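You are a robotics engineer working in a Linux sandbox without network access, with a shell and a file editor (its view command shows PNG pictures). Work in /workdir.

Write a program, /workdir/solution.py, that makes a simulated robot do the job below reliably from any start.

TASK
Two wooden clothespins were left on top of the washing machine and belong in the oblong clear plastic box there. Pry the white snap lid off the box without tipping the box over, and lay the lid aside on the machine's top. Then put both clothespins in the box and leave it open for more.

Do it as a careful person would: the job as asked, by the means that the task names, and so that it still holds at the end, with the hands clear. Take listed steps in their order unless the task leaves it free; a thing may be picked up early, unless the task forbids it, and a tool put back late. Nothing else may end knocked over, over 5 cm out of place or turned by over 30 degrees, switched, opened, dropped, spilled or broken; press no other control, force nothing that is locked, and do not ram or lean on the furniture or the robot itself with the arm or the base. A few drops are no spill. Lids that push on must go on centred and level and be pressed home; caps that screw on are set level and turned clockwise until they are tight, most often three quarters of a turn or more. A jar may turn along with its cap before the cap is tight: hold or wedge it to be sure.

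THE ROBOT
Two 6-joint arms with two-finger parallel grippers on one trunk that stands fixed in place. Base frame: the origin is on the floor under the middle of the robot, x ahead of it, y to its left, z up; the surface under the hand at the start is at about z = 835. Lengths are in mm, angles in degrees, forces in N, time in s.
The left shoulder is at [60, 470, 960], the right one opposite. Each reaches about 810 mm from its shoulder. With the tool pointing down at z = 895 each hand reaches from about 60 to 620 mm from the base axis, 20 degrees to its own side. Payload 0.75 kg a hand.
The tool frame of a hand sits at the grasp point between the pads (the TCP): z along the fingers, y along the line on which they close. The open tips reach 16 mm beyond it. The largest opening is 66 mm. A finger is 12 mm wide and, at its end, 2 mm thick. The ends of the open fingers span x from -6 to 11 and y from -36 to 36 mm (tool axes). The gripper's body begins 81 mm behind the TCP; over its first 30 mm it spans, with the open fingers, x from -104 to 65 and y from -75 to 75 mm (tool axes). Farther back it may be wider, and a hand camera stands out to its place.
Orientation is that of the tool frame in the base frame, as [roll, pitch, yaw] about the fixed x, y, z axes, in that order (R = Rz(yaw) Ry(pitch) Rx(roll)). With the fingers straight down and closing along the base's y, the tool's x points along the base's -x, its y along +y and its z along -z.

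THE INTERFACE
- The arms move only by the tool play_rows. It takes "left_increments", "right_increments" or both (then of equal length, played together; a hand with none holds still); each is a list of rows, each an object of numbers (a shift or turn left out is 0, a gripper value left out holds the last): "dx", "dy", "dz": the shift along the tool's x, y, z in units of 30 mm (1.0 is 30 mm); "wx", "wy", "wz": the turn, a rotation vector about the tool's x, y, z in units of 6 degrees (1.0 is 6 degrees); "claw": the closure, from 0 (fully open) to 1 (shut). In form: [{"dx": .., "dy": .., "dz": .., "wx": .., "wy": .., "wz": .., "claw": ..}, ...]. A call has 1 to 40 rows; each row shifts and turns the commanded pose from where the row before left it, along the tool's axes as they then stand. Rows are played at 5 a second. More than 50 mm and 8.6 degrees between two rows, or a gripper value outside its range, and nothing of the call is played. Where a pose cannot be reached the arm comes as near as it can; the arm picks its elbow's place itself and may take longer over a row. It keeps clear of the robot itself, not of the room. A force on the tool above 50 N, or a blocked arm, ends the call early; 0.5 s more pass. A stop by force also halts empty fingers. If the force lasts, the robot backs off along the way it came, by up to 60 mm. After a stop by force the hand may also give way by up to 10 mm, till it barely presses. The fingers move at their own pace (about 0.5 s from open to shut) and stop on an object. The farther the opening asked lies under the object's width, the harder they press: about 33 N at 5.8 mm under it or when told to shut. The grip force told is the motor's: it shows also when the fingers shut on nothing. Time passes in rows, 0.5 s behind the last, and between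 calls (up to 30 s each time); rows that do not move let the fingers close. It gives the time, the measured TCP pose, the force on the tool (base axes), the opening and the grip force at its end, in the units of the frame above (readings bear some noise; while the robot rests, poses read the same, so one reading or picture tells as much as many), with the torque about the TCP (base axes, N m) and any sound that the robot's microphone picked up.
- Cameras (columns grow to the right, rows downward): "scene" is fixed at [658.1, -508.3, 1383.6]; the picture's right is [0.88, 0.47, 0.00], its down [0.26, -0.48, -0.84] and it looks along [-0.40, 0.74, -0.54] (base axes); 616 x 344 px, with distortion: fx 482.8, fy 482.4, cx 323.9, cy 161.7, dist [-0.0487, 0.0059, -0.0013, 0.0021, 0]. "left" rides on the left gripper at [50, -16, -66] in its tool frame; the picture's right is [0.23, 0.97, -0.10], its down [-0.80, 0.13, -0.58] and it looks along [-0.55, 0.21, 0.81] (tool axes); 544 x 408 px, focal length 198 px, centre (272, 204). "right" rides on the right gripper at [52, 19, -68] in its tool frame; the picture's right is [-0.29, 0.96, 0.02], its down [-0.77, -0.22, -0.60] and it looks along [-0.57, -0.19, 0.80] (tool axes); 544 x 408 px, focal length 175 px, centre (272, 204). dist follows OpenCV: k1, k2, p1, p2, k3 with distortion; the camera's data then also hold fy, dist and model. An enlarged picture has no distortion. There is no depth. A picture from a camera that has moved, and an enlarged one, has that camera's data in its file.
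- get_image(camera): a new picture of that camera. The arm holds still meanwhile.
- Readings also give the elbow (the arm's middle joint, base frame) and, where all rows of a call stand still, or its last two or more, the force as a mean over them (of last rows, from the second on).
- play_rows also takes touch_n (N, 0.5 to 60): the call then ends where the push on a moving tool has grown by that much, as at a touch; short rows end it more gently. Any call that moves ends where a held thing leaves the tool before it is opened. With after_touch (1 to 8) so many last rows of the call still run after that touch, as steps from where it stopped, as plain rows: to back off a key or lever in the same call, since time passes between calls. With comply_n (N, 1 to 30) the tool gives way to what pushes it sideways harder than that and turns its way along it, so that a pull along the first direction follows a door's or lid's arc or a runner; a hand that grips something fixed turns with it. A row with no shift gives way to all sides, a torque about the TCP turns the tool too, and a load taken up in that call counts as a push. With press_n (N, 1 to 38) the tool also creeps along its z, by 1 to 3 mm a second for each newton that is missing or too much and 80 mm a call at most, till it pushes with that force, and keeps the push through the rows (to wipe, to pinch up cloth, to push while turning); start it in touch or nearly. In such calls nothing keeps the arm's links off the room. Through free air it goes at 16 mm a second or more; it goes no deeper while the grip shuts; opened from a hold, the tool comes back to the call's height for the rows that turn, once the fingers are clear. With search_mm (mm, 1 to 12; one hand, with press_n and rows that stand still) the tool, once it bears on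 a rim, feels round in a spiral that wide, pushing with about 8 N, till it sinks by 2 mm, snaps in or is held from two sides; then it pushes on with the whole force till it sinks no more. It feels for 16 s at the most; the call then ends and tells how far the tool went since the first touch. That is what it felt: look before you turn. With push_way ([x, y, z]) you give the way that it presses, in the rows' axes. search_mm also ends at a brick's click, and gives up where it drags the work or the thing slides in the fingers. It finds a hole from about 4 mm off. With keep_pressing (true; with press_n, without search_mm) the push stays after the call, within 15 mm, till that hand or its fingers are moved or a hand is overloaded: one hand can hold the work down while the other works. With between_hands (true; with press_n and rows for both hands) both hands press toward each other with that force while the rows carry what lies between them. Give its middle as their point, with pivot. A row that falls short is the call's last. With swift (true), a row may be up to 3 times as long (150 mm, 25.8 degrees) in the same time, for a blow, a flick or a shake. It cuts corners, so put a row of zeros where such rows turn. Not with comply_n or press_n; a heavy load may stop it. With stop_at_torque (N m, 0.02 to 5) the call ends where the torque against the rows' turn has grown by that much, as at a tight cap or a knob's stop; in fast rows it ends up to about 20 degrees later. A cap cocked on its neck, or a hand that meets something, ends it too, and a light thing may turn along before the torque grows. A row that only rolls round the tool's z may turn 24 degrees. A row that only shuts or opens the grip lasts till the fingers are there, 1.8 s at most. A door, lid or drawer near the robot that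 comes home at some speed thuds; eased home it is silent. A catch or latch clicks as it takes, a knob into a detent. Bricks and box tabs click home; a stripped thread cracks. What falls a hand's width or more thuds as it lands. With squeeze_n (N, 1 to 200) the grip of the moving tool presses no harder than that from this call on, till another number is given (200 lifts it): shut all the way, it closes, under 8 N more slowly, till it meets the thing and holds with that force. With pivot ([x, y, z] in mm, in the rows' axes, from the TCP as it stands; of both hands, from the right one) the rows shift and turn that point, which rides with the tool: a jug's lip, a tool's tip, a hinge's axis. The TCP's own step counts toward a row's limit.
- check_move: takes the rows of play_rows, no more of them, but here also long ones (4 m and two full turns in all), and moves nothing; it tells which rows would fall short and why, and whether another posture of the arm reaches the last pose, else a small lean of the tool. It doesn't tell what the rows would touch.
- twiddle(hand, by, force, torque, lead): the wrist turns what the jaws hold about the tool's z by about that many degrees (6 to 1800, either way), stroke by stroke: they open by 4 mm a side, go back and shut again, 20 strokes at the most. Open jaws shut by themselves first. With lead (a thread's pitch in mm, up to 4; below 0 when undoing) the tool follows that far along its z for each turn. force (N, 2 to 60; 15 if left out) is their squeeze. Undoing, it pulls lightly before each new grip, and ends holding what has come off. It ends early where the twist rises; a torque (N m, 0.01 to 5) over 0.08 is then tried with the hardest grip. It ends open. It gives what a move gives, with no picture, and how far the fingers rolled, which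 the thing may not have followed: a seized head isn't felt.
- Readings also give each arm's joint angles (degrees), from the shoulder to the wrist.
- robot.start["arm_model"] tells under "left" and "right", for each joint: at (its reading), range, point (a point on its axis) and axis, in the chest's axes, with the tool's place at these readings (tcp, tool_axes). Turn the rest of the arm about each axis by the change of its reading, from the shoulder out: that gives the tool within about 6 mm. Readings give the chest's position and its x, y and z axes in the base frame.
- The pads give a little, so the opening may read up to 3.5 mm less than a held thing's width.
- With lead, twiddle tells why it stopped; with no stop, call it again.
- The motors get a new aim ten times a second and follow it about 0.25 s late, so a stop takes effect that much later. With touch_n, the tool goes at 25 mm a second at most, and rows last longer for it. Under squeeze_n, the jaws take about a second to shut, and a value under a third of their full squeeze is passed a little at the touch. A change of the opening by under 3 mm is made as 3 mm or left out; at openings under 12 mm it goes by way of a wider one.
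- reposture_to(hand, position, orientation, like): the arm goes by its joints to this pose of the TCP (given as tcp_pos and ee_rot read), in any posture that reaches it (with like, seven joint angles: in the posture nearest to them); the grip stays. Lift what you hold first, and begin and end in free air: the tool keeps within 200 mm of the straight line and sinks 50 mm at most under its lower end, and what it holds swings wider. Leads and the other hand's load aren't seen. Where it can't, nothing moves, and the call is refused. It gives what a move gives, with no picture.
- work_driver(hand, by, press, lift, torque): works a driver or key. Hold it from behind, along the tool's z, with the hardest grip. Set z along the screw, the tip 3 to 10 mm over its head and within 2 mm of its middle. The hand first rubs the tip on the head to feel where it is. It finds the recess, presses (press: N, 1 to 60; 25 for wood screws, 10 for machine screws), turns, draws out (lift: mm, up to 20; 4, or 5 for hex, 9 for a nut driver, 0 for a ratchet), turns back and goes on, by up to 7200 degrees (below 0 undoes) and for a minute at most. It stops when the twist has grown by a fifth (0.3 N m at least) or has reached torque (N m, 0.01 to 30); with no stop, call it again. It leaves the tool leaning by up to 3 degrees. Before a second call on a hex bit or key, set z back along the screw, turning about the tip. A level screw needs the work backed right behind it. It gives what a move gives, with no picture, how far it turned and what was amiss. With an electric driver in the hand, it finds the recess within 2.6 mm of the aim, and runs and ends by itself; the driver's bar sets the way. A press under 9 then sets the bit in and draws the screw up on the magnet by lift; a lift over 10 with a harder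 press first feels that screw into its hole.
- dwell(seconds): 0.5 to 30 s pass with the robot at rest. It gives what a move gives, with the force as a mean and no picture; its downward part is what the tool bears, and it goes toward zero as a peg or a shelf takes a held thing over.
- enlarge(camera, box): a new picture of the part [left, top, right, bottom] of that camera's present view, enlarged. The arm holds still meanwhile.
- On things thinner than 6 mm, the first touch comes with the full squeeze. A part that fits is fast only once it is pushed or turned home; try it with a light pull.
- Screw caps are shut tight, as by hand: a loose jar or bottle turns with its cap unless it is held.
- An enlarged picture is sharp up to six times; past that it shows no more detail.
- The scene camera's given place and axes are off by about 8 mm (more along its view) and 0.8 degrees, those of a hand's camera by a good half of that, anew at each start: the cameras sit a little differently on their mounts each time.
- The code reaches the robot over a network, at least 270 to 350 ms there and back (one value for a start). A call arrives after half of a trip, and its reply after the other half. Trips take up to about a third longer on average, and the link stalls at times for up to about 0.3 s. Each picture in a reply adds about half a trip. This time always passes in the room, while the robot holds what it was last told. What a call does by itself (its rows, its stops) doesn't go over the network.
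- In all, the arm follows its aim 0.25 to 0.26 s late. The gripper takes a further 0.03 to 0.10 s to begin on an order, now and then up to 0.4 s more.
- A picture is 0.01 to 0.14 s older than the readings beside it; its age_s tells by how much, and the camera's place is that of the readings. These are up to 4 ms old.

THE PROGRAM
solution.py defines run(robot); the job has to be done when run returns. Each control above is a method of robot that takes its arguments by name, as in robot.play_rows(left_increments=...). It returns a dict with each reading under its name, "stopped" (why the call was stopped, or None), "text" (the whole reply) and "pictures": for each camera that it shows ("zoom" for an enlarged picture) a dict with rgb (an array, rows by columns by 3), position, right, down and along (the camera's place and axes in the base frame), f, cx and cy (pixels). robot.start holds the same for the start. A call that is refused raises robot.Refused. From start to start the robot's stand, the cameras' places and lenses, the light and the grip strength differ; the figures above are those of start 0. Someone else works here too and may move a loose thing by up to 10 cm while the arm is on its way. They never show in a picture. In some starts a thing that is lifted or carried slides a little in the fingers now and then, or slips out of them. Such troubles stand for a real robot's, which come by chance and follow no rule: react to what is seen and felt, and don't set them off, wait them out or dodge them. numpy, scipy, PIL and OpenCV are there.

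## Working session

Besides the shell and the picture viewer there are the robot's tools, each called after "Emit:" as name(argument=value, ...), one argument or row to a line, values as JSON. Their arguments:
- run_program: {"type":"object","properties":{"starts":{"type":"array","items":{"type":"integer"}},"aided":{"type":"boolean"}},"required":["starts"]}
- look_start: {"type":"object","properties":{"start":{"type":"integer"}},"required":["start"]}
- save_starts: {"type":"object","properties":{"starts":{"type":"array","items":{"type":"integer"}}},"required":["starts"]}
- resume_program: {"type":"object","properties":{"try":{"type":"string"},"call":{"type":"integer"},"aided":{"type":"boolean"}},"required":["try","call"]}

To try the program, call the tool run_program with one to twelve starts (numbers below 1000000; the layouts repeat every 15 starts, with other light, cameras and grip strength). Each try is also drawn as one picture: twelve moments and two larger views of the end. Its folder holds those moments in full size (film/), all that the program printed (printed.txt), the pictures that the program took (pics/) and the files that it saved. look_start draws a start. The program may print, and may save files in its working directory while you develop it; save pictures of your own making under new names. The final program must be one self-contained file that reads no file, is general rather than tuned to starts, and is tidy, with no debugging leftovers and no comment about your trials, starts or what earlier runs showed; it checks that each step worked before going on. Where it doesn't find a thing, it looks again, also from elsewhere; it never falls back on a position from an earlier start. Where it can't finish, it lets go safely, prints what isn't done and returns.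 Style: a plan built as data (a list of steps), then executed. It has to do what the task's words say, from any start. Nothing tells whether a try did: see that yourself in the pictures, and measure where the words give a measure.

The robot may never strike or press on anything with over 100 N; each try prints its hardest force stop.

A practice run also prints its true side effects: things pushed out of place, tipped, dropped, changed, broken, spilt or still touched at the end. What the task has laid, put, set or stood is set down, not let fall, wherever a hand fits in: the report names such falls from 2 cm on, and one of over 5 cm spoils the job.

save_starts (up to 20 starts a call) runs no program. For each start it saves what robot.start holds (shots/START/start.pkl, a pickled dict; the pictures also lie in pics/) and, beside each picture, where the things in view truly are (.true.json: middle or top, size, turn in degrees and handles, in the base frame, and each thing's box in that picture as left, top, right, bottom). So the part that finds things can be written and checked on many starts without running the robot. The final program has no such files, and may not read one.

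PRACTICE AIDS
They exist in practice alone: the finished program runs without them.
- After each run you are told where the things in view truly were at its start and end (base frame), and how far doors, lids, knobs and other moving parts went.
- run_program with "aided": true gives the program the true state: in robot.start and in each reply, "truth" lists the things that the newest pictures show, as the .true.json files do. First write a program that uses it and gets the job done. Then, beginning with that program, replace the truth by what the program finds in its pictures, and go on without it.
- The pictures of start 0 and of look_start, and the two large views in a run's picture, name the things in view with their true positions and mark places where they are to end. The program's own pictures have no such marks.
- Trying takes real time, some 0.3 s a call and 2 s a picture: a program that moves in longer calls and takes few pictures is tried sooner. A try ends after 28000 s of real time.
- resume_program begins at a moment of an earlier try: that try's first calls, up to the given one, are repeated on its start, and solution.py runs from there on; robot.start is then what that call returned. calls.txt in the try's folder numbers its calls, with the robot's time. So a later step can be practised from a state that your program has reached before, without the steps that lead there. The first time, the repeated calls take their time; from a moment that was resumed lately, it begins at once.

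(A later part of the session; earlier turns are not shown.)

Emit:
run_program(
  starts=[600,601,602,603,604,605,606,607,608,609,610,612],
)

```text
start 600: the program ran to its end; ended at 432 s after 222 calls; force stops 0; side effects: clothespin on the floor; picture: runs/043_start600/film.png
truly, at the start (base frame, mm): food box middle [416.0, -8.0, 877.0], turned 96.0 degrees; wooden clothespin middle [438.0, 168.0, 854.0], turned 96.0 degrees; wooden clothespin middle [534.0, 173.0, 854.0], turned -161.0 degrees; lid middle [416.0, -8.0, 906.0], turned 96.0 degrees; washing machine program dial middle [290.0, 4.0, 773.0], turned to -0.0 degrees (shut 0.0, open 315.0); washing machine power button middle [314.0, -149.0, 757.0], slid to -0.0 (shut 0.0, open 2.0); washing machine soap drawer middle [362.0, 193.0, 766.0], slid to 0.0 (shut 0.0, open 200.0); washing machine start button middle [325.0, -254.0, 757.0], slid to -0.0 (shut 0.0, open 2.0)
truly, at the end (base frame, mm): food box middle [417.0, -9.0, 877.0], turned 95.0 degrees; wooden clothespin middle [398.0, -14.0, 858.0], turned 96.0 degrees; food box top [417.0, -9.0, 851.0], turned 95.0 degrees; wooden clothespin middle [108.0, 236.0, 30.0], turned 7.0 degrees; washing machine start button middle [325.0, -254.0, 757.0], slid to -0.0 (shut 0.0, open 2.0); washing machine soap drawer middle [362.0, 193.0, 766.0], slid to -0.0 (shut 0.0, open 200.0); washing machine power button middle [314.0, -149.0, 757.0], slid to -0.0 (shut 0.0, open 2.0); washing machine program dial middle [290.0, 4.0, 773.0], turned to -0.0 degrees (shut 0.0, open 315.0); lid middle [547.0, -83.0, 865.0], turned 95.0 degrees
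truly, parts that move: washing machine program dial turns from 0 (shut) to 315 (open) degrees: -0 at the start, -0 to -0 on the way, -0 at the end; washing machine power button slides from 0 (shut) to 2 (open) mm: -0 at the start, -0 to -0 on the way, -0 at the end; washing machine soap drawer slides from 0 (shut) to 200 (open) mm: 0 at the start, 0 to 0 on the way, -0 at the end; washing machine start button slides from 0 (shut) to 2 (open) mm: -0 at the start, -0 to -0 on the way, -0 at the end; washing machine door turns from 0 (shut) to 130 (open) degrees: 0 at the start, 0 to 0 on the way, 0 at the end
Could not set the fingers down around the clothespin: the hand's camera does not see it where it was.
Could not lay the clothespin in the box: a move ended early (stopped in row 1 (left hand): the held thing left the tool; the commanded pose is now the measured one).
Could not find a clothespin: no camera shows a clothespin outside the box.
Could not find a clothespin: no camera shows a clothespin outside the box.
Could not find a clothespin: no camera shows a clothespin outside the box.
Could not find a clothespin: no camera shows a clothespin outside the box.
Could not find a clothespin: no camera shows a clothespin outside the box.
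Could not find a clothespin: no camera shows a clothespin outside the box.
Not done: second clothespin in the box.

start 601: the program ran to its end; ended at 214 s after 99 calls; force stops 0; side effects: none; picture: runs/043_start601/film.png
truly, at the start (base frame, mm): food box middle [438.0, -64.0, 872.0], turned 93.0 degrees; wooden clothespin middle [470.0, 110.0, 850.0], turned 93.0 degrees; wooden clothespin middle [559.0, 108.0, 850.0], turned -176.0 degrees; lid middle [438.0, -64.0, 900.0], turned 93.0 degrees; washing machine program dial middle [313.0, -45.0, 769.0], turned to -0.0 degrees (shut 0.0, open 315.0); washing machine soap drawer middle [395.0, 140.0, 762.0], slid to 0.0 (shut 0.0, open 200.0); washing machine power button middle [329.0, -199.0, 753.0], slid to -0.0 (shut 0.0, open 2.0); tumble dryer start button middle [283.0, 324.0, 753.0], slid to -0.0 (shut 0.0, open 2.0); washing machine start button middle [334.0, -304.0, 753.0], slid to -0.0 (shut 0.0, open 2.0)
truly, at the end (base frame, mm): food box middle [443.0, -72.0, 872.0], turned 93.0 degrees; wooden clothespin middle [443.0, -75.0, 853.0], turned 94.0 degrees; food box top [443.0, -72.0, 847.0], turned 93.0 degrees; wooden clothespin middle [443.0, -75.0, 867.0], turned 95.0 degrees; washing machine power button middle [329.0, -199.0, 753.0], slid to -0.0 (shut 0.0, open 2.0); washing machine start button middle [334.0, -304.0, 753.0], slid to -0.0 (shut 0.0, open 2.0); washing machine soap drawer middle [395.0, 140.0, 762.0], slid to 0.0 (shut 0.0, open 200.0); washing machine program dial middle [313.0, -45.0, 769.0], turned to -0.0 degrees (shut 0.0, open 315.0); lid middle [561.0, -136.0, 860.0], turned 94.0 degrees
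truly, parts that move: washing machine program dial turns from 0 (shut) to 315 (open) degrees: -0 at the start, -0 to -0 on the way, -0 at the end; washing machine soap drawer slides from 0 (shut) to 200 (open) mm: 0 at the start, 0 to 0 on the way, 0 at the end; washing machine power button slides from 0 (shut) to 2 (open) mm: -0 at the start, -0 to -0 on the way, -0 at the end; tumble dryer start button slides from 0 (shut) to 2 (open) mm: -0 at the start, -0 to -0 on the way, -0 at the end; washing machine start button slides from 0 (shut) to 2 (open) mm: -0 at the start, -0 to -0 on the way, -0 at the end
Done: the lid lies aside and both clothespins are in the open box.

start 602: the program ran to its end; ended at 212 s after 111 calls; force stops 0; side effects: none; picture: runs/043_start602/film.png
truly, at the start (base frame, mm): food box middle [434.0, -131.0, 887.0], turned 85.0 degrees; wooden clothespin middle [488.0, 38.0, 864.0], turned 85.0 degrees; wooden clothespin middle [573.0, 15.0, 864.0], turned -179.0 degrees; lid middle [434.0, -131.0, 915.0], turned 85.0 degrees; washing machine power button middle [308.0, -251.0, 768.0], slid to -0.0 (shut 0.0, open 2.0); washing machine program dial middle [312.0, -96.0, 784.0], turned to -0.0 degrees (shut 0.0, open 315.0); washing machine soap drawer middle [418.0, 77.0, 777.0], slid to 0.0 (shut 0.0, open 200.0); washing machine start button middle [300.0, -356.0, 768.0], slid to -0.0 (shut 0.0, open 2.0)
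truly, at the end (base frame, mm): food box middle [438.0, -125.0, 887.0], turned 85.0 degrees; wooden clothespin middle [437.0, -128.0, 868.0], turned 82.0 degrees; food box top [438.0, -125.0, 861.0], turned 85.0 degrees; wooden clothespin middle [437.0, -125.0, 881.0], turned -99.0 degrees; washing machine power button middle [308.0, -251.0, 768.0], slid to -0.0 (shut 0.0, open 2.0); washing machine start button middle [300.0, -356.0, 768.0], slid to -0.0 (shut 0.0, open 2.0); washing machine program dial middle [312.0, -96.0, 784.0], turned to -0.0 degrees (shut 0.0, open 315.0); lid middle [553.0, -219.0, 875.0], turned 85.0 degrees; washing machine soap drawer middle [418.0, 77.0, 777.0], slid to 0.0 (shut 0.0, open 200.0); tumble dryer program dial middle [343.0, 534.0, 784.0], turned to -0.0 degrees (shut 0.0, open 315.0)
truly, parts that move: washing machine power button slides from 0 (shut) to 2 (open) mm: -0 at the start, -0 to -0 on the way, -0 at the end; washing machine program dial turns from 0 (shut) to 315 (open) degrees: -0 at the start, -0 to -0 on the way, -0 at the end; washing machine soap drawer slides from 0 (shut) to 200 (open) mm: 0 at the start, 0 to 0 on the way, 0 at the end; washing machine start button slides from 0 (shut) to 2 (open) mm: -0 at the start, -0 to -0 on the way, -0 at the end; tumble dryer start button slides from 0 (shut) to 2 (open) mm: -0 at the start, -0 to -0 on the way, -0 at the end; tumble dryer program dial turns from 0 (shut) to 315 (open) degrees: -0 at the start, -0 to -0 on the way, -0 at the end
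Done: the lid lies aside and both clothespins are in the open box.

start 603: the program ran to its end; ended at 211 s after 98 calls; force stops 0; side effects: none; picture: runs/043_start603/film.png
truly, at the start (base frame, mm): food box middle [430.0, -175.0, 885.0], turned 84.0 degrees; wooden clothespin middle [487.0, -8.0, 862.0], turned 84.0 degrees; wooden clothespin middle [584.0, -25.0, 862.0], turned 179.0 degrees; lid middle [430.0, -175.0, 914.0], turned 84.0 degrees; hand towel middle [613.0, 461.0, 867.0], its own corners [[742.0, 346.0, 858.0], [745.0, 354.0, 865.0], [749.0, 361.0, 871.0], [728.0, 347.0, 875.0]], 26% lying open; tumble dryer program dial middle [352.0, 491.0, 782.0], turned to -0.0 degrees (shut 0.0, open 315.0); tumble dryer power button middle [344.0, 336.0, 766.0], slid to -0.0 (shut 0.0, open 2.0); washing machine program dial middle [309.0, -138.0, 782.0], turned to -0.0 degrees (shut 0.0, open 315.0); tumble dryer water tank middle [452.0, 665.0, 774.0], slid to 0.0 (shut 0.0, open 200.0); tumble dryer start button middle [334.0, 231.0, 766.0], slid to -0.0 (shut 0.0, open 2.0)
truly, at the end (base frame, mm): food box middle [429.0, -173.0, 885.0], turned 85.0 degrees; wooden clothespin middle [434.0, -161.0, 866.0], turned 81.0 degrees; food box top [429.0, -173.0, 859.0], turned 85.0 degrees; wooden clothespin middle [434.0, -158.0, 880.0], turned -103.0 degrees; washing machine power button middle [301.0, -293.0, 766.0], slid to -0.0 (shut 0.0, open 2.0); washing machine program dial middle [309.0, -138.0, 782.0], turned to -0.0 degrees (shut 0.0, open 315.0); tumble dryer start button middle [334.0, 231.0, 766.0], slid to -0.0 (shut 0.0, open 2.0); tumble dryer power button middle [344.0, 336.0, 766.0], slid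 to -0.0 (shut 0.0, open 2.0); washing machine start button middle [290.0, -398.0, 766.0], slid to -0.0 (shut 0.0, open 2.0); lid middle [543.0, -272.0, 874.0], turned 87.0 degrees; tumble dryer program dial middle [352.0, 491.0, 782.0], turned to -0.0 degrees (shut 0.0, open 315.0); washing machine soap drawer middle [418.0, 32.0, 775.0], slid to 0.0 (shut 0.0, open 200.0)
truly, parts that move: tumble dryer program dial turns from 0 (shut) to 315 (open) degrees: -0 at the start, -0 to -0 on the way, -0 at the end; tumble dryer power button slides from 0 (shut) to 2 (open) mm: -0 at the start, -0 to -0 on the way, -0 at the end; washing machine program dial turns from 0 (shut) to 315 (open) degrees: -0 at the start, -0 to -0 on the way, -0 at the end; tumble dryer water tank slides from 0 (shut) to 200 (open) mm: 0 at the start, 0 to 0 on the way, 0 at the end; tumble dryer start button slides from 0 (shut) to 2 (open) mm: -0 at the start, -0 to -0 on the way, -0 at the end; washing machine power button slides from 0 (shut) to 2 (open) mm: -0 at the start, -0 to -0 on the way, -0 at the end; washing machine start button slides from 0 (shut) to 2 (open) mm: -0 at the start, -0 to -0 on the way, -0 at the end; washing machine soap drawer slides from 0 (shut) to 200 (open) mm: 0 at the start, 0 to 0 on the way, 0 at the end
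Could not set the fingers down around the clothespin: the hand's camera does not see it where it was.
Done: the lid lies aside and both clothespins are in the open box.

start 604: the program ran to its end; ended at 212 s after 98 calls; force stops 0; side effects: none; picture: runs/043_start604/film.png
truly, at the start (base frame, mm): food box middle [402.0, -52.0, 873.0], turned 85.0 degrees; wooden clothespin middle [458.0, 116.0, 851.0], turned 85.0 degrees; wooden clothespin middle [538.0, 118.0, 851.0], turned 178.0 degrees; lid middle [402.0, -52.0, 900.0], turned 85.0 degrees; washing machine power button middle [274.0, -170.0, 755.0], slid to -0.0 (shut 0.0, open 2.0); washing machine program dial middle [281.0, -15.0, 771.0], turned to -0.0 degrees (shut 0.0, open 315.0); washing machine start button middle [264.0, -275.0, 755.0], slid to -0.0 (shut 0.0, open 2.0); washing machine soap drawer middle [389.0, 156.0, 764.0], slid to 0.0 (shut 0.0, open 200.0)
truly, at the end (base frame, mm): food box middle [398.0, -83.0, 873.0], turned 85.0 degrees; wooden clothespin middle [379.0, -80.0, 855.0], turned 88.0 degrees; food box top [398.0, -83.0, 848.0], turned 85.0 degrees; wooden clothespin middle [412.0, -71.0, 855.0], turned 90.0 degrees; lid middle [479.0, -247.0, 862.0], turned 88.0 degrees; washing machine start button middle [264.0, -275.0, 755.0], slid to -0.0 (shut 0.0, open 2.0); washing machine power button middle [274.0, -170.0, 755.0], slid to -0.0 (shut 0.0, open 2.0); washing machine soap drawer middle [389.0, 156.0, 764.0], slid to 0.0 (shut 0.0, open 200.0); washing machine program dial middle [281.0, -15.0, 771.0], turned to -0.0 degrees (shut 0.0, open 315.0)
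truly, parts that move: washing machine power button slides from 0 (shut) to 2 (open) mm: -0 at the start, -0 to -0 on the way, -0 at the end; washing machine program dial turns from 0 (shut) to 315 (open) degrees: -0 at the start, -0 to -0 on the way, -0 at the end; washing machine start button slides from 0 (shut) to 2 (open) mm: -0 at the start, -0 to -0 on the way, -0 at the end; washing machine soap drawer slides from 0 (shut) to 200 (open) mm: 0 at the start, 0 to 0 on the way, 0 at the end; tumble dryer start button slides from 0 (shut) to 2 (open) mm: -0 at the start, -0 to -0 on the way, -0 at the end; hot tap turns from 0 (shut) to 85 (open) degrees: 0 at the start, 0 to 0 on the way, 0 at the end
Done: the lid lies aside and both clothespins are in the open box.

start 605: the program ran to its end; ended at 226 s after 113 calls; force stops 0; side effects: none; picture: runs/043_start605/film.png
truly, at the start (base frame, mm): food box middle [466.0, -48.0, 873.0], turned 91.0 degrees; wooden clothespin middle [502.0, 125.0, 851.0], turned 91.0 degrees; wooden clothespin middle [598.0, 135.0, 851.0], turned -159.0 degrees; lid middle [466.0, -48.0, 900.0], turned 91.0 degrees; washing machine program dial middle [341.0, -25.0, 771.0], turned to -0.0 degrees (shut 0.0, open 315.0); washing machine power button middle [352.0, -180.0, 755.0], slid to -0.0 (shut 0.0, open 2.0); washing machine soap drawer middle [429.0, 157.0, 764.0], slid to 0.0 (shut 0.0, open 200.0); washing machine start button middle [354.0, -285.0, 755.0], slid to -0.0 (shut 0.0, open 2.0); tumble dryer start button middle [322.0, 344.0, 755.0], slid to -0.0 (shut 0.0, open 2.0)
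truly, at the end (base frame, mm): food box middle [464.0, -47.0, 873.0], turned 91.0 degrees; wooden clothespin middle [472.0, -59.0, 855.0], turned 74.0 degrees; food box top [464.0, -47.0, 849.0], turned 91.0 degrees; wooden clothespin middle [473.0, -62.0, 868.0], turned 99.0 degrees; washing machine start button middle [354.0, -285.0, 755.0], slid to -0.0 (shut 0.0, open 2.0); washing machine power button middle [352.0, -180.0, 755.0], slid to -0.0 (shut 0.0, open 2.0); washing machine soap drawer middle [429.0, 157.0, 764.0], slid to 0.0 (shut 0.0, open 200.0); washing machine program dial middle [341.0, -25.0, 771.0], turned to -0.0 degrees (shut 0.0, open 315.0); lid middle [595.0, -143.0, 862.0], turned 91.0 degrees
truly, parts that move: washing machine program dial turns from 0 (shut) to 315 (open) degrees: -0 at the start, -0 to -0 on the way, -0 at the end; washing machine power button slides from 0 (shut) to 2 (open) mm: -0 at the start, -0 to -0 on the way, -0 at the end; washing machine soap drawer slides from 0 (shut) to 200 (open) mm: 0 at the start, 0 to 0 on the way, 0 at the end; washing machine start button slides from 0 (shut) to 2 (open) mm: -0 at the start, -0 to -0 on the way, -0 at the end; tumble dryer start button slides from 0 (shut) to 2 (open) mm: -0 at the start, -0 to -0 on the way, -0 at the end
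Done: the lid lies aside and both clothespins are in the open box.

start 606: the program ran to its end; ended at 274 s after 118 calls; force stops 0; side effects: none; picture: runs/043_start606/film.png
truly, at the start (base frame, mm): food box middle [438.0, -86.0, 871.0], turned 92.0 degrees; wooden clothespin middle [472.0, 88.0, 849.0], turned 92.0 degrees; wooden clothespin middle [564.0, 85.0, 849.0], turned 178.0 degrees; lid middle [438.0, -86.0, 898.0], turned 92.0 degrees; washing machine program dial middle [313.0, -65.0, 769.0], turned to -0.0 degrees (shut 0.0, open 315.0); washing machine power button middle [327.0, -220.0, 753.0], slid to -0.0 (shut 0.0, open 2.0); washing machine soap drawer middle [398.0, 118.0, 762.0], slid to 0.0 (shut 0.0, open 200.0)
truly, at the end (base frame, mm): food box middle [437.0, -87.0, 871.0], turned 92.0 degrees; wooden clothespin middle [450.0, -102.0, 853.0], turned 92.0 degrees; food box top [437.0, -87.0, 846.0], turned 92.0 degrees; wooden clothespin middle [418.0, -99.0, 852.0], turned 97.0 degrees; washing machine power button middle [327.0, -220.0, 753.0], slid to -0.0 (shut 0.0, open 2.0); washing machine program dial middle [313.0, -65.0, 769.0], turned to -0.0 degrees (shut 0.0, open 315.0); washing machine soap drawer middle [398.0, 118.0, 762.0], slid to 0.0 (shut 0.0, open 200.0); lid middle [565.0, -152.0, 859.0], turned 93.0 degrees; tumble dryer program dial middle [272.0, 564.0, 769.0], turned to -0.0 degrees (shut 0.0, open 315.0)
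truly, parts that move: washing machine program dial turns from 0 (shut) to 315 (open) degrees: -0 at the start, -0 to -0 on the way, -0 at the end; washing machine power button slides from 0 (shut) to 2 (open) mm: -0 at the start, -0 to -0 on the way, -0 at the end; washing machine soap drawer slides from 0 (shut) to 200 (open) mm: 0 at the start, 0 to 0 on the way, 0 at the end; tumble dryer start button slides from 0 (shut) to 2 (open) mm: -0 at the start, -0 to -0 on the way, -0 at the end; washing machine start button slides from 0 (shut) to 2 (open) mm: -0 at the start, -0 to -0 on the way, -0 at the end; tumble dryer program dial turns from 0 (shut) to 315 (open) degrees: -0 at the start, -0 to -0 on the way, -0 at the end
Could not see the lid lie beside the open box: the lid does not lie flat on the machine.
Could not have the lid in hand: the fingers do not hold the tab.
Done: the lid lies aside and both clothespins are in the open box.

start 607: the program ran to its end; ended at 206 s after 99 calls; force stops 0; side effects: none; picture: runs/043_start607/film.png
truly, at the start (base frame, mm): food box middle [421.0, -63.0, 880.0], turned 90.0 degrees; wooden clothespin middle [463.0, 109.0, 857.0], turned 90.0 degrees; wooden clothespin middle [562.0, 110.0, 857.0], turned 168.0 degrees; lid middle [421.0, -63.0, 909.0], turned 90.0 degrees; washing machine program dial middle [297.0, -37.0, 777.0], turned to -0.0 degrees (shut 0.0, open 315.0); washing machine soap drawer middle [390.0, 143.0, 770.0], slid to 0.0 (shut 0.0, open 200.0); washing machine power button middle [304.0, -192.0, 761.0], slid to -0.0 (shut 0.0, open 2.0); washing machine start button middle [303.0, -297.0, 761.0], slid to -0.0 (shut 0.0, open 2.0)
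truly, at the end (base frame, mm): food box middle [419.0, -62.0, 880.0], turned 90.0 degrees; wooden clothespin middle [430.0, -56.0, 861.0], turned 93.0 degrees; food box top [419.0, -62.0, 854.0], turned 90.0 degrees; wooden clothespin middle [431.0, -60.0, 874.0], turned 96.0 degrees; washing machine start button middle [303.0, -297.0, 761.0], slid to -0.0 (shut 0.0, open 2.0); washing machine power button middle [304.0, -192.0, 761.0], slid to -0.0 (shut 0.0, open 2.0); washing machine soap drawer middle [390.0, 143.0, 770.0], slid to 0.0 (shut 0.0, open 200.0); washing machine program dial middle [297.0, -37.0, 777.0], turned to -0.0 degrees (shut 0.0, open 315.0); lid middle [549.0, -143.0, 868.0], turned 90.0 degrees
truly, parts that move: washing machine program dial turns from 0 (shut) to 315 (open) degrees: -0 at the start, -0 to -0 on the way, -0 at the end; washing machine soap drawer slides from 0 (shut) to 200 (open) mm: 0 at the start, 0 to 0 on the way, 0 at the end; washing machine power button slides from 0 (shut) to 2 (open) mm: -0 at the start, -0 to -0 on the way, -0 at the end; washing machine start button slides from 0 (shut) to 2 (open) mm: -0 at the start, -0 to -0 on the way, -0 at the end
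Could not set the fingers down around the clothespin: the hand's camera does not see it where it was.
Done: the lid lies aside and both clothespins are in the open box.

start 608: the program ran to its end; ended at 228 s after 114 calls; force stops 0; side effects: none; picture: runs/043_start608/film.png
truly, at the start (base frame, mm): food box middle [406.0, 41.0, 883.0], turned 97.0 degrees; wooden clothespin middle [425.0, 217.0, 861.0], turned 97.0 degrees; wooden clothespin middle [519.0, 212.0, 861.0], turned 167.0 degrees; lid middle [406.0, 41.0, 910.0], turned 97.0 degrees; washing machine program dial middle [279.0, 51.0, 781.0], turned to -0.0 degrees (shut 0.0, open 315.0); washing machine soap drawer middle [349.0, 241.0, 774.0], slid to 0.0 (shut 0.0, open 200.0); washing machine power button middle [306.0, -102.0, 765.0], slid to -0.0 (shut 0.0, open 2.0); washing machine start button middle [318.0, -206.0, 765.0], slid to -0.0 (shut 0.0, open 2.0)
truly, at the end (base frame, mm): food box middle [405.0, 35.0, 883.0], turned 96.0 degrees; wooden clothespin middle [410.0, 38.0, 865.0], turned 101.0 degrees; food box top [405.0, 35.0, 858.0], turned 96.0 degrees; wooden clothespin middle [406.0, 44.0, 878.0], turned 98.0 degrees; washing machine soap drawer middle [349.0, 241.0, 774.0], slid to 0.0 (shut 0.0, open 200.0); washing machine start button middle [318.0, -206.0, 765.0], slid to -0.0 (shut 0.0, open 2.0); washing machine power button middle [306.0, -102.0, 765.0], slid to -0.0 (shut 0.0, open 2.0); washing machine program dial middle [279.0, 51.0, 781.0], turned to -0.0 degrees (shut 0.0, open 315.0); lid middle [540.0, -18.0, 872.0], turned 96.0 degrees
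truly, parts that move: washing machine program dial turns from 0 (shut) to 315 (open) degrees: -0 at the start, -0 to -0 on the way, -0 at the end; washing machine soap drawer slides from 0 (shut) to 200 (open) mm: 0 at the start, 0 to 0 on the way, 0 at the end; washing machine power button slides from 0 (shut) to 2 (open) mm: -0 at the start, -0 to -0 on the way, -0 at the end; washing machine start button slides from 0 (shut) to 2 (open) mm: -0 at the start, -0 to -0 on the way, -0 at the end
Could not pick the clothespin up: a move ended early (stopped in row 6 (left hand): the held thing left the tool; the commanded pose is now the measured one).
Done: the lid lies aside and both clothespins are in the open box.

start 609: the program ran to its end; ended at 276 s after 158 calls; force stops 0; side effects: none; picture: runs/043_start609/film.png
truly, at the start (base frame, mm): food box middle [439.0, -58.0, 887.0], turned 91.0 degrees; wooden clothespin middle [475.0, 115.0, 864.0], turned 91.0 degrees; wooden clothespin middle [569.0, 109.0, 864.0], turned -166.0 degrees; lid middle [439.0, -58.0, 916.0], turned 91.0 degrees; washing machine program dial middle [314.0, -36.0, 784.0], turned to -0.0 degrees (shut 0.0, open 315.0); washing machine power button middle [326.0, -191.0, 768.0], slid to -0.0 (shut 0.0, open 2.0); washing machine soap drawer middle [401.0, 146.0, 777.0], slid to 0.0 (shut 0.0, open 200.0); washing machine start button middle [329.0, -296.0, 768.0], slid to -0.0 (shut 0.0, open 2.0); tumble dryer start button middle [293.0, 333.0, 768.0], slid to -0.0 (shut 0.0, open 2.0)
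truly, at the end (base frame, mm): food box middle [429.0, -55.0, 887.0], turned 91.0 degrees; wooden clothespin middle [425.0, -67.0, 868.0], turned 90.0 degrees; food box top [429.0, -55.0, 862.0], turned 91.0 degrees; wooden clothespin middle [438.0, -52.0, 868.0], turned 90.0 degrees; washing machine power button middle [326.0, -191.0, 768.0], slid to -0.0 (shut 0.0, open 2.0); washing machine start button middle [329.0, -296.0, 768.0], slid to -0.0 (shut 0.0, open 2.0); washing machine soap drawer middle [401.0, 146.0, 777.0], slid to 0.0 (shut 0.0, open 200.0); washing machine program dial middle [314.0, -36.0, 784.0], turned to -0.0 degrees (shut 0.0, open 315.0); lid middle [564.0, -134.0, 876.0], turned 88.0 degrees
truly, parts that move: washing machine program dial turns from 0 (shut) to 315 (open) degrees: -0 at the start, -0 to -0 on the way, -0 at the end; washing machine power button slides from 0 (shut) to 2 (open) mm: -0 at the start, -0 to -0 on the way, -0 at the end; washing machine soap drawer slides from 0 (shut) to 200 (open) mm: 0 at the start, 0 to 0 on the way, 0 at the end; washing machine start button slides from 0 (shut) to 2 (open) mm: -0 at the start, -0 to -0 on the way, -0 at the end; tumble dryer start button slides from 0 (shut) to 2 (open) mm: -0 at the start, -0 to -0 on the way, -0 at the end; washing machine door turns from 0 (shut) to 130 (open) degrees: 0 at the start, 0 to 0 on the way, 0 at the end
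Could not pick the clothespin up: a move ended early (stopped in row 4 (left hand): the held thing left the tool; the commanded pose is now the measured one).
Done: the lid lies aside and both clothespins are in the open box.

start 610: the program ran to its end; ended at 223 s after 108 calls; force stops 0; side effects: none; picture: runs/043_start610/film.png
truly, at the start (base frame, mm): food box middle [454.0, -101.0, 874.0], turned 85.0 degrees; wooden clothespin middle [508.0, 68.0, 852.0], turned 85.0 degrees; wooden clothespin middle [605.0, 56.0, 852.0], turned -176.0 degrees; lid middle [454.0, -101.0, 902.0], turned 85.0 degrees; washing machine power button middle [328.0, -222.0, 756.0], slid to -0.0 (shut 0.0, open 2.0); washing machine program dial middle [332.0, -66.0, 772.0], turned to -0.0 degrees (shut 0.0, open 315.0); washing machine soap drawer middle [438.0, 106.0, 765.0], slid to 0.0 (shut 0.0, open 200.0)
truly, at the end (base frame, mm): food box middle [450.0, -105.0, 874.0], turned 86.0 degrees; wooden clothespin middle [467.0, -106.0, 856.0], turned 94.0 degrees; food box top [450.0, -105.0, 849.0], turned 86.0 degrees; wooden clothespin middle [435.0, -120.0, 856.0], turned 94.0 degrees; washing machine power button middle [328.0, -222.0, 756.0], slid to -0.0 (shut 0.0, open 2.0); washing machine program dial middle [332.0, -66.0, 772.0], turned to -0.0 degrees (shut 0.0, open 315.0); washing machine soap drawer middle [438.0, 106.0, 765.0], slid to 0.0 (shut 0.0, open 200.0); lid middle [575.0, -189.0, 863.0], turned 85.0 degrees
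truly, parts that move: washing machine power button slides from 0 (shut) to 2 (open) mm: -0 at the start, -0 to -0 on the way, -0 at the end; washing machine program dial turns from 0 (shut) to 315 (open) degrees: -0 at the start, -0 to -0 on the way, -0 at the end; washing machine soap drawer slides from 0 (shut) to 200 (open) mm: 0 at the start, 0 to 0 on the way, 0 at the end; tumble dryer start button slides from 0 (shut) to 2 (open) mm: -0 at the start, -0 to -0 on the way, -0 at the end; washing machine start button slides from 0 (shut) to 2 (open) mm: -0 at the start, -0 to -0 on the way, -0 at the end
Done: the lid lies aside and both clothespins are in the open box.

start 612: the program ran to its end; ended at 215 s after 101 calls; force stops 0; side effects: none; picture: runs/043_start612/film.png
truly, at the start (base frame, mm): food box middle [480.0, -64.0, 880.0], turned 93.0 degrees; wooden clothespin middle [510.0, 111.0, 858.0], turned 93.0 degrees; wooden clothespin middle [605.0, 120.0, 858.0], turned -166.0 degrees; lid middle [480.0, -64.0, 908.0], turned 93.0 degrees; washing machine program dial middle [355.0, -46.0, 778.0], turned to -0.0 degrees (shut 0.0, open 315.0); washing machine power button middle [372.0, -200.0, 762.0], slid to -0.0 (shut 0.0, open 2.0); washing machine soap drawer middle [435.0, 140.0, 771.0], slid to 0.0 (shut 0.0, open 200.0)
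truly, at the end (base frame, mm): food box middle [486.0, -60.0, 880.0], turned 94.0 degrees; wooden clothespin middle [511.0, -61.0, 862.0], turned 94.0 degrees; food box top [486.0, -60.0, 855.0], turned 94.0 degrees; wooden clothespin middle [496.0, -62.0, 862.0], turned 93.0 degrees; washing machine power button middle [372.0, -200.0, 762.0], slid to -0.0 (shut 0.0, open 2.0); washing machine start button middle [378.0, -305.0, 762.0], slid to -0.0 (shut 0.0, open 2.0); washing machine program dial middle [355.0, -46.0, 778.0], turned to -0.0 degrees (shut 0.0, open 315.0); washing machine soap drawer middle [435.0, 140.0, 771.0], slid to 0.0 (shut 0.0, open 200.0)
truly, parts that move: washing machine program dial turns from 0 (shut) to 315 (open) degrees: -0 at the start, -0 to -0 on the way, -0 at the end; washing machine power button slides from 0 (shut) to 2 (open) mm: -0 at the start, -0 to -0 on the way, -0 at the end; washing machine soap drawer slides from 0 (shut) to 200 (open) mm: 0 at the start, 0 to 0 on the way, 0 at the end; tumble dryer start button slides from 0 (shut) to 2 (open) mm: -0 at the start, -0 to -0 on the way, -0 at the end; washing machine start button slides from 0 (shut) to 2 (open) mm: -0 at the start, -0 to -0 on the way, -0 at the end
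Done: the lid lies aside and both clothespins are in the open box.
```

```bash
cd /workdir && cmp solution.py /tmp/solution_f3.py && echo same && wc -l solution.py && ls runs | tail -15 && ls runs/043_start600 && cat runs/043_start600/printed.txt && echo ---- && cat runs/043_start604/printed.txt && echo ---- && cat runs/043_start606/printed.txt
```

```text
same
1446 solution.py
042_start5095
042_start5111
042_start5119
043_start600
043_start601
043_start602
043_start603
043_start604
043_start605
043_start606
043_start607
043_start608
043_start609
043_start610
043_start612
calls.txt
film
film.png
pics
printed.txt
solution.py
Could not set the fingers down around the clothespin: the hand's camera does not see it where it was.
Could not lay the clothespin in the box: a move ended early (stopped in row 1 (left hand): the held thing left the tool; the commanded pose is now the measured one).
Could not find a clothespin: no camera shows a clothespin outside the box.
Could not find a clothespin: no camera shows a clothespin outside the box.
Could not find a clothespin: no camera shows a clothespin outside the box.
Could not find a clothespin: no camera shows a clothespin outside the box.
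Could not find a clothespin: no camera shows a clothespin outside the box.
Could not find a clothespin: no camera shows a clothespin outside the box.
Not done: second clothespin in the box.
----
Done: the lid lies aside and both clothespins are in the open box.
----
Could not see the lid lie beside the open box: the lid does not lie flat on the machine.
Could not have the lid in hand: the fingers do not hold the tab.
Done: the lid lies aside and both clothespins are in the open box.
```

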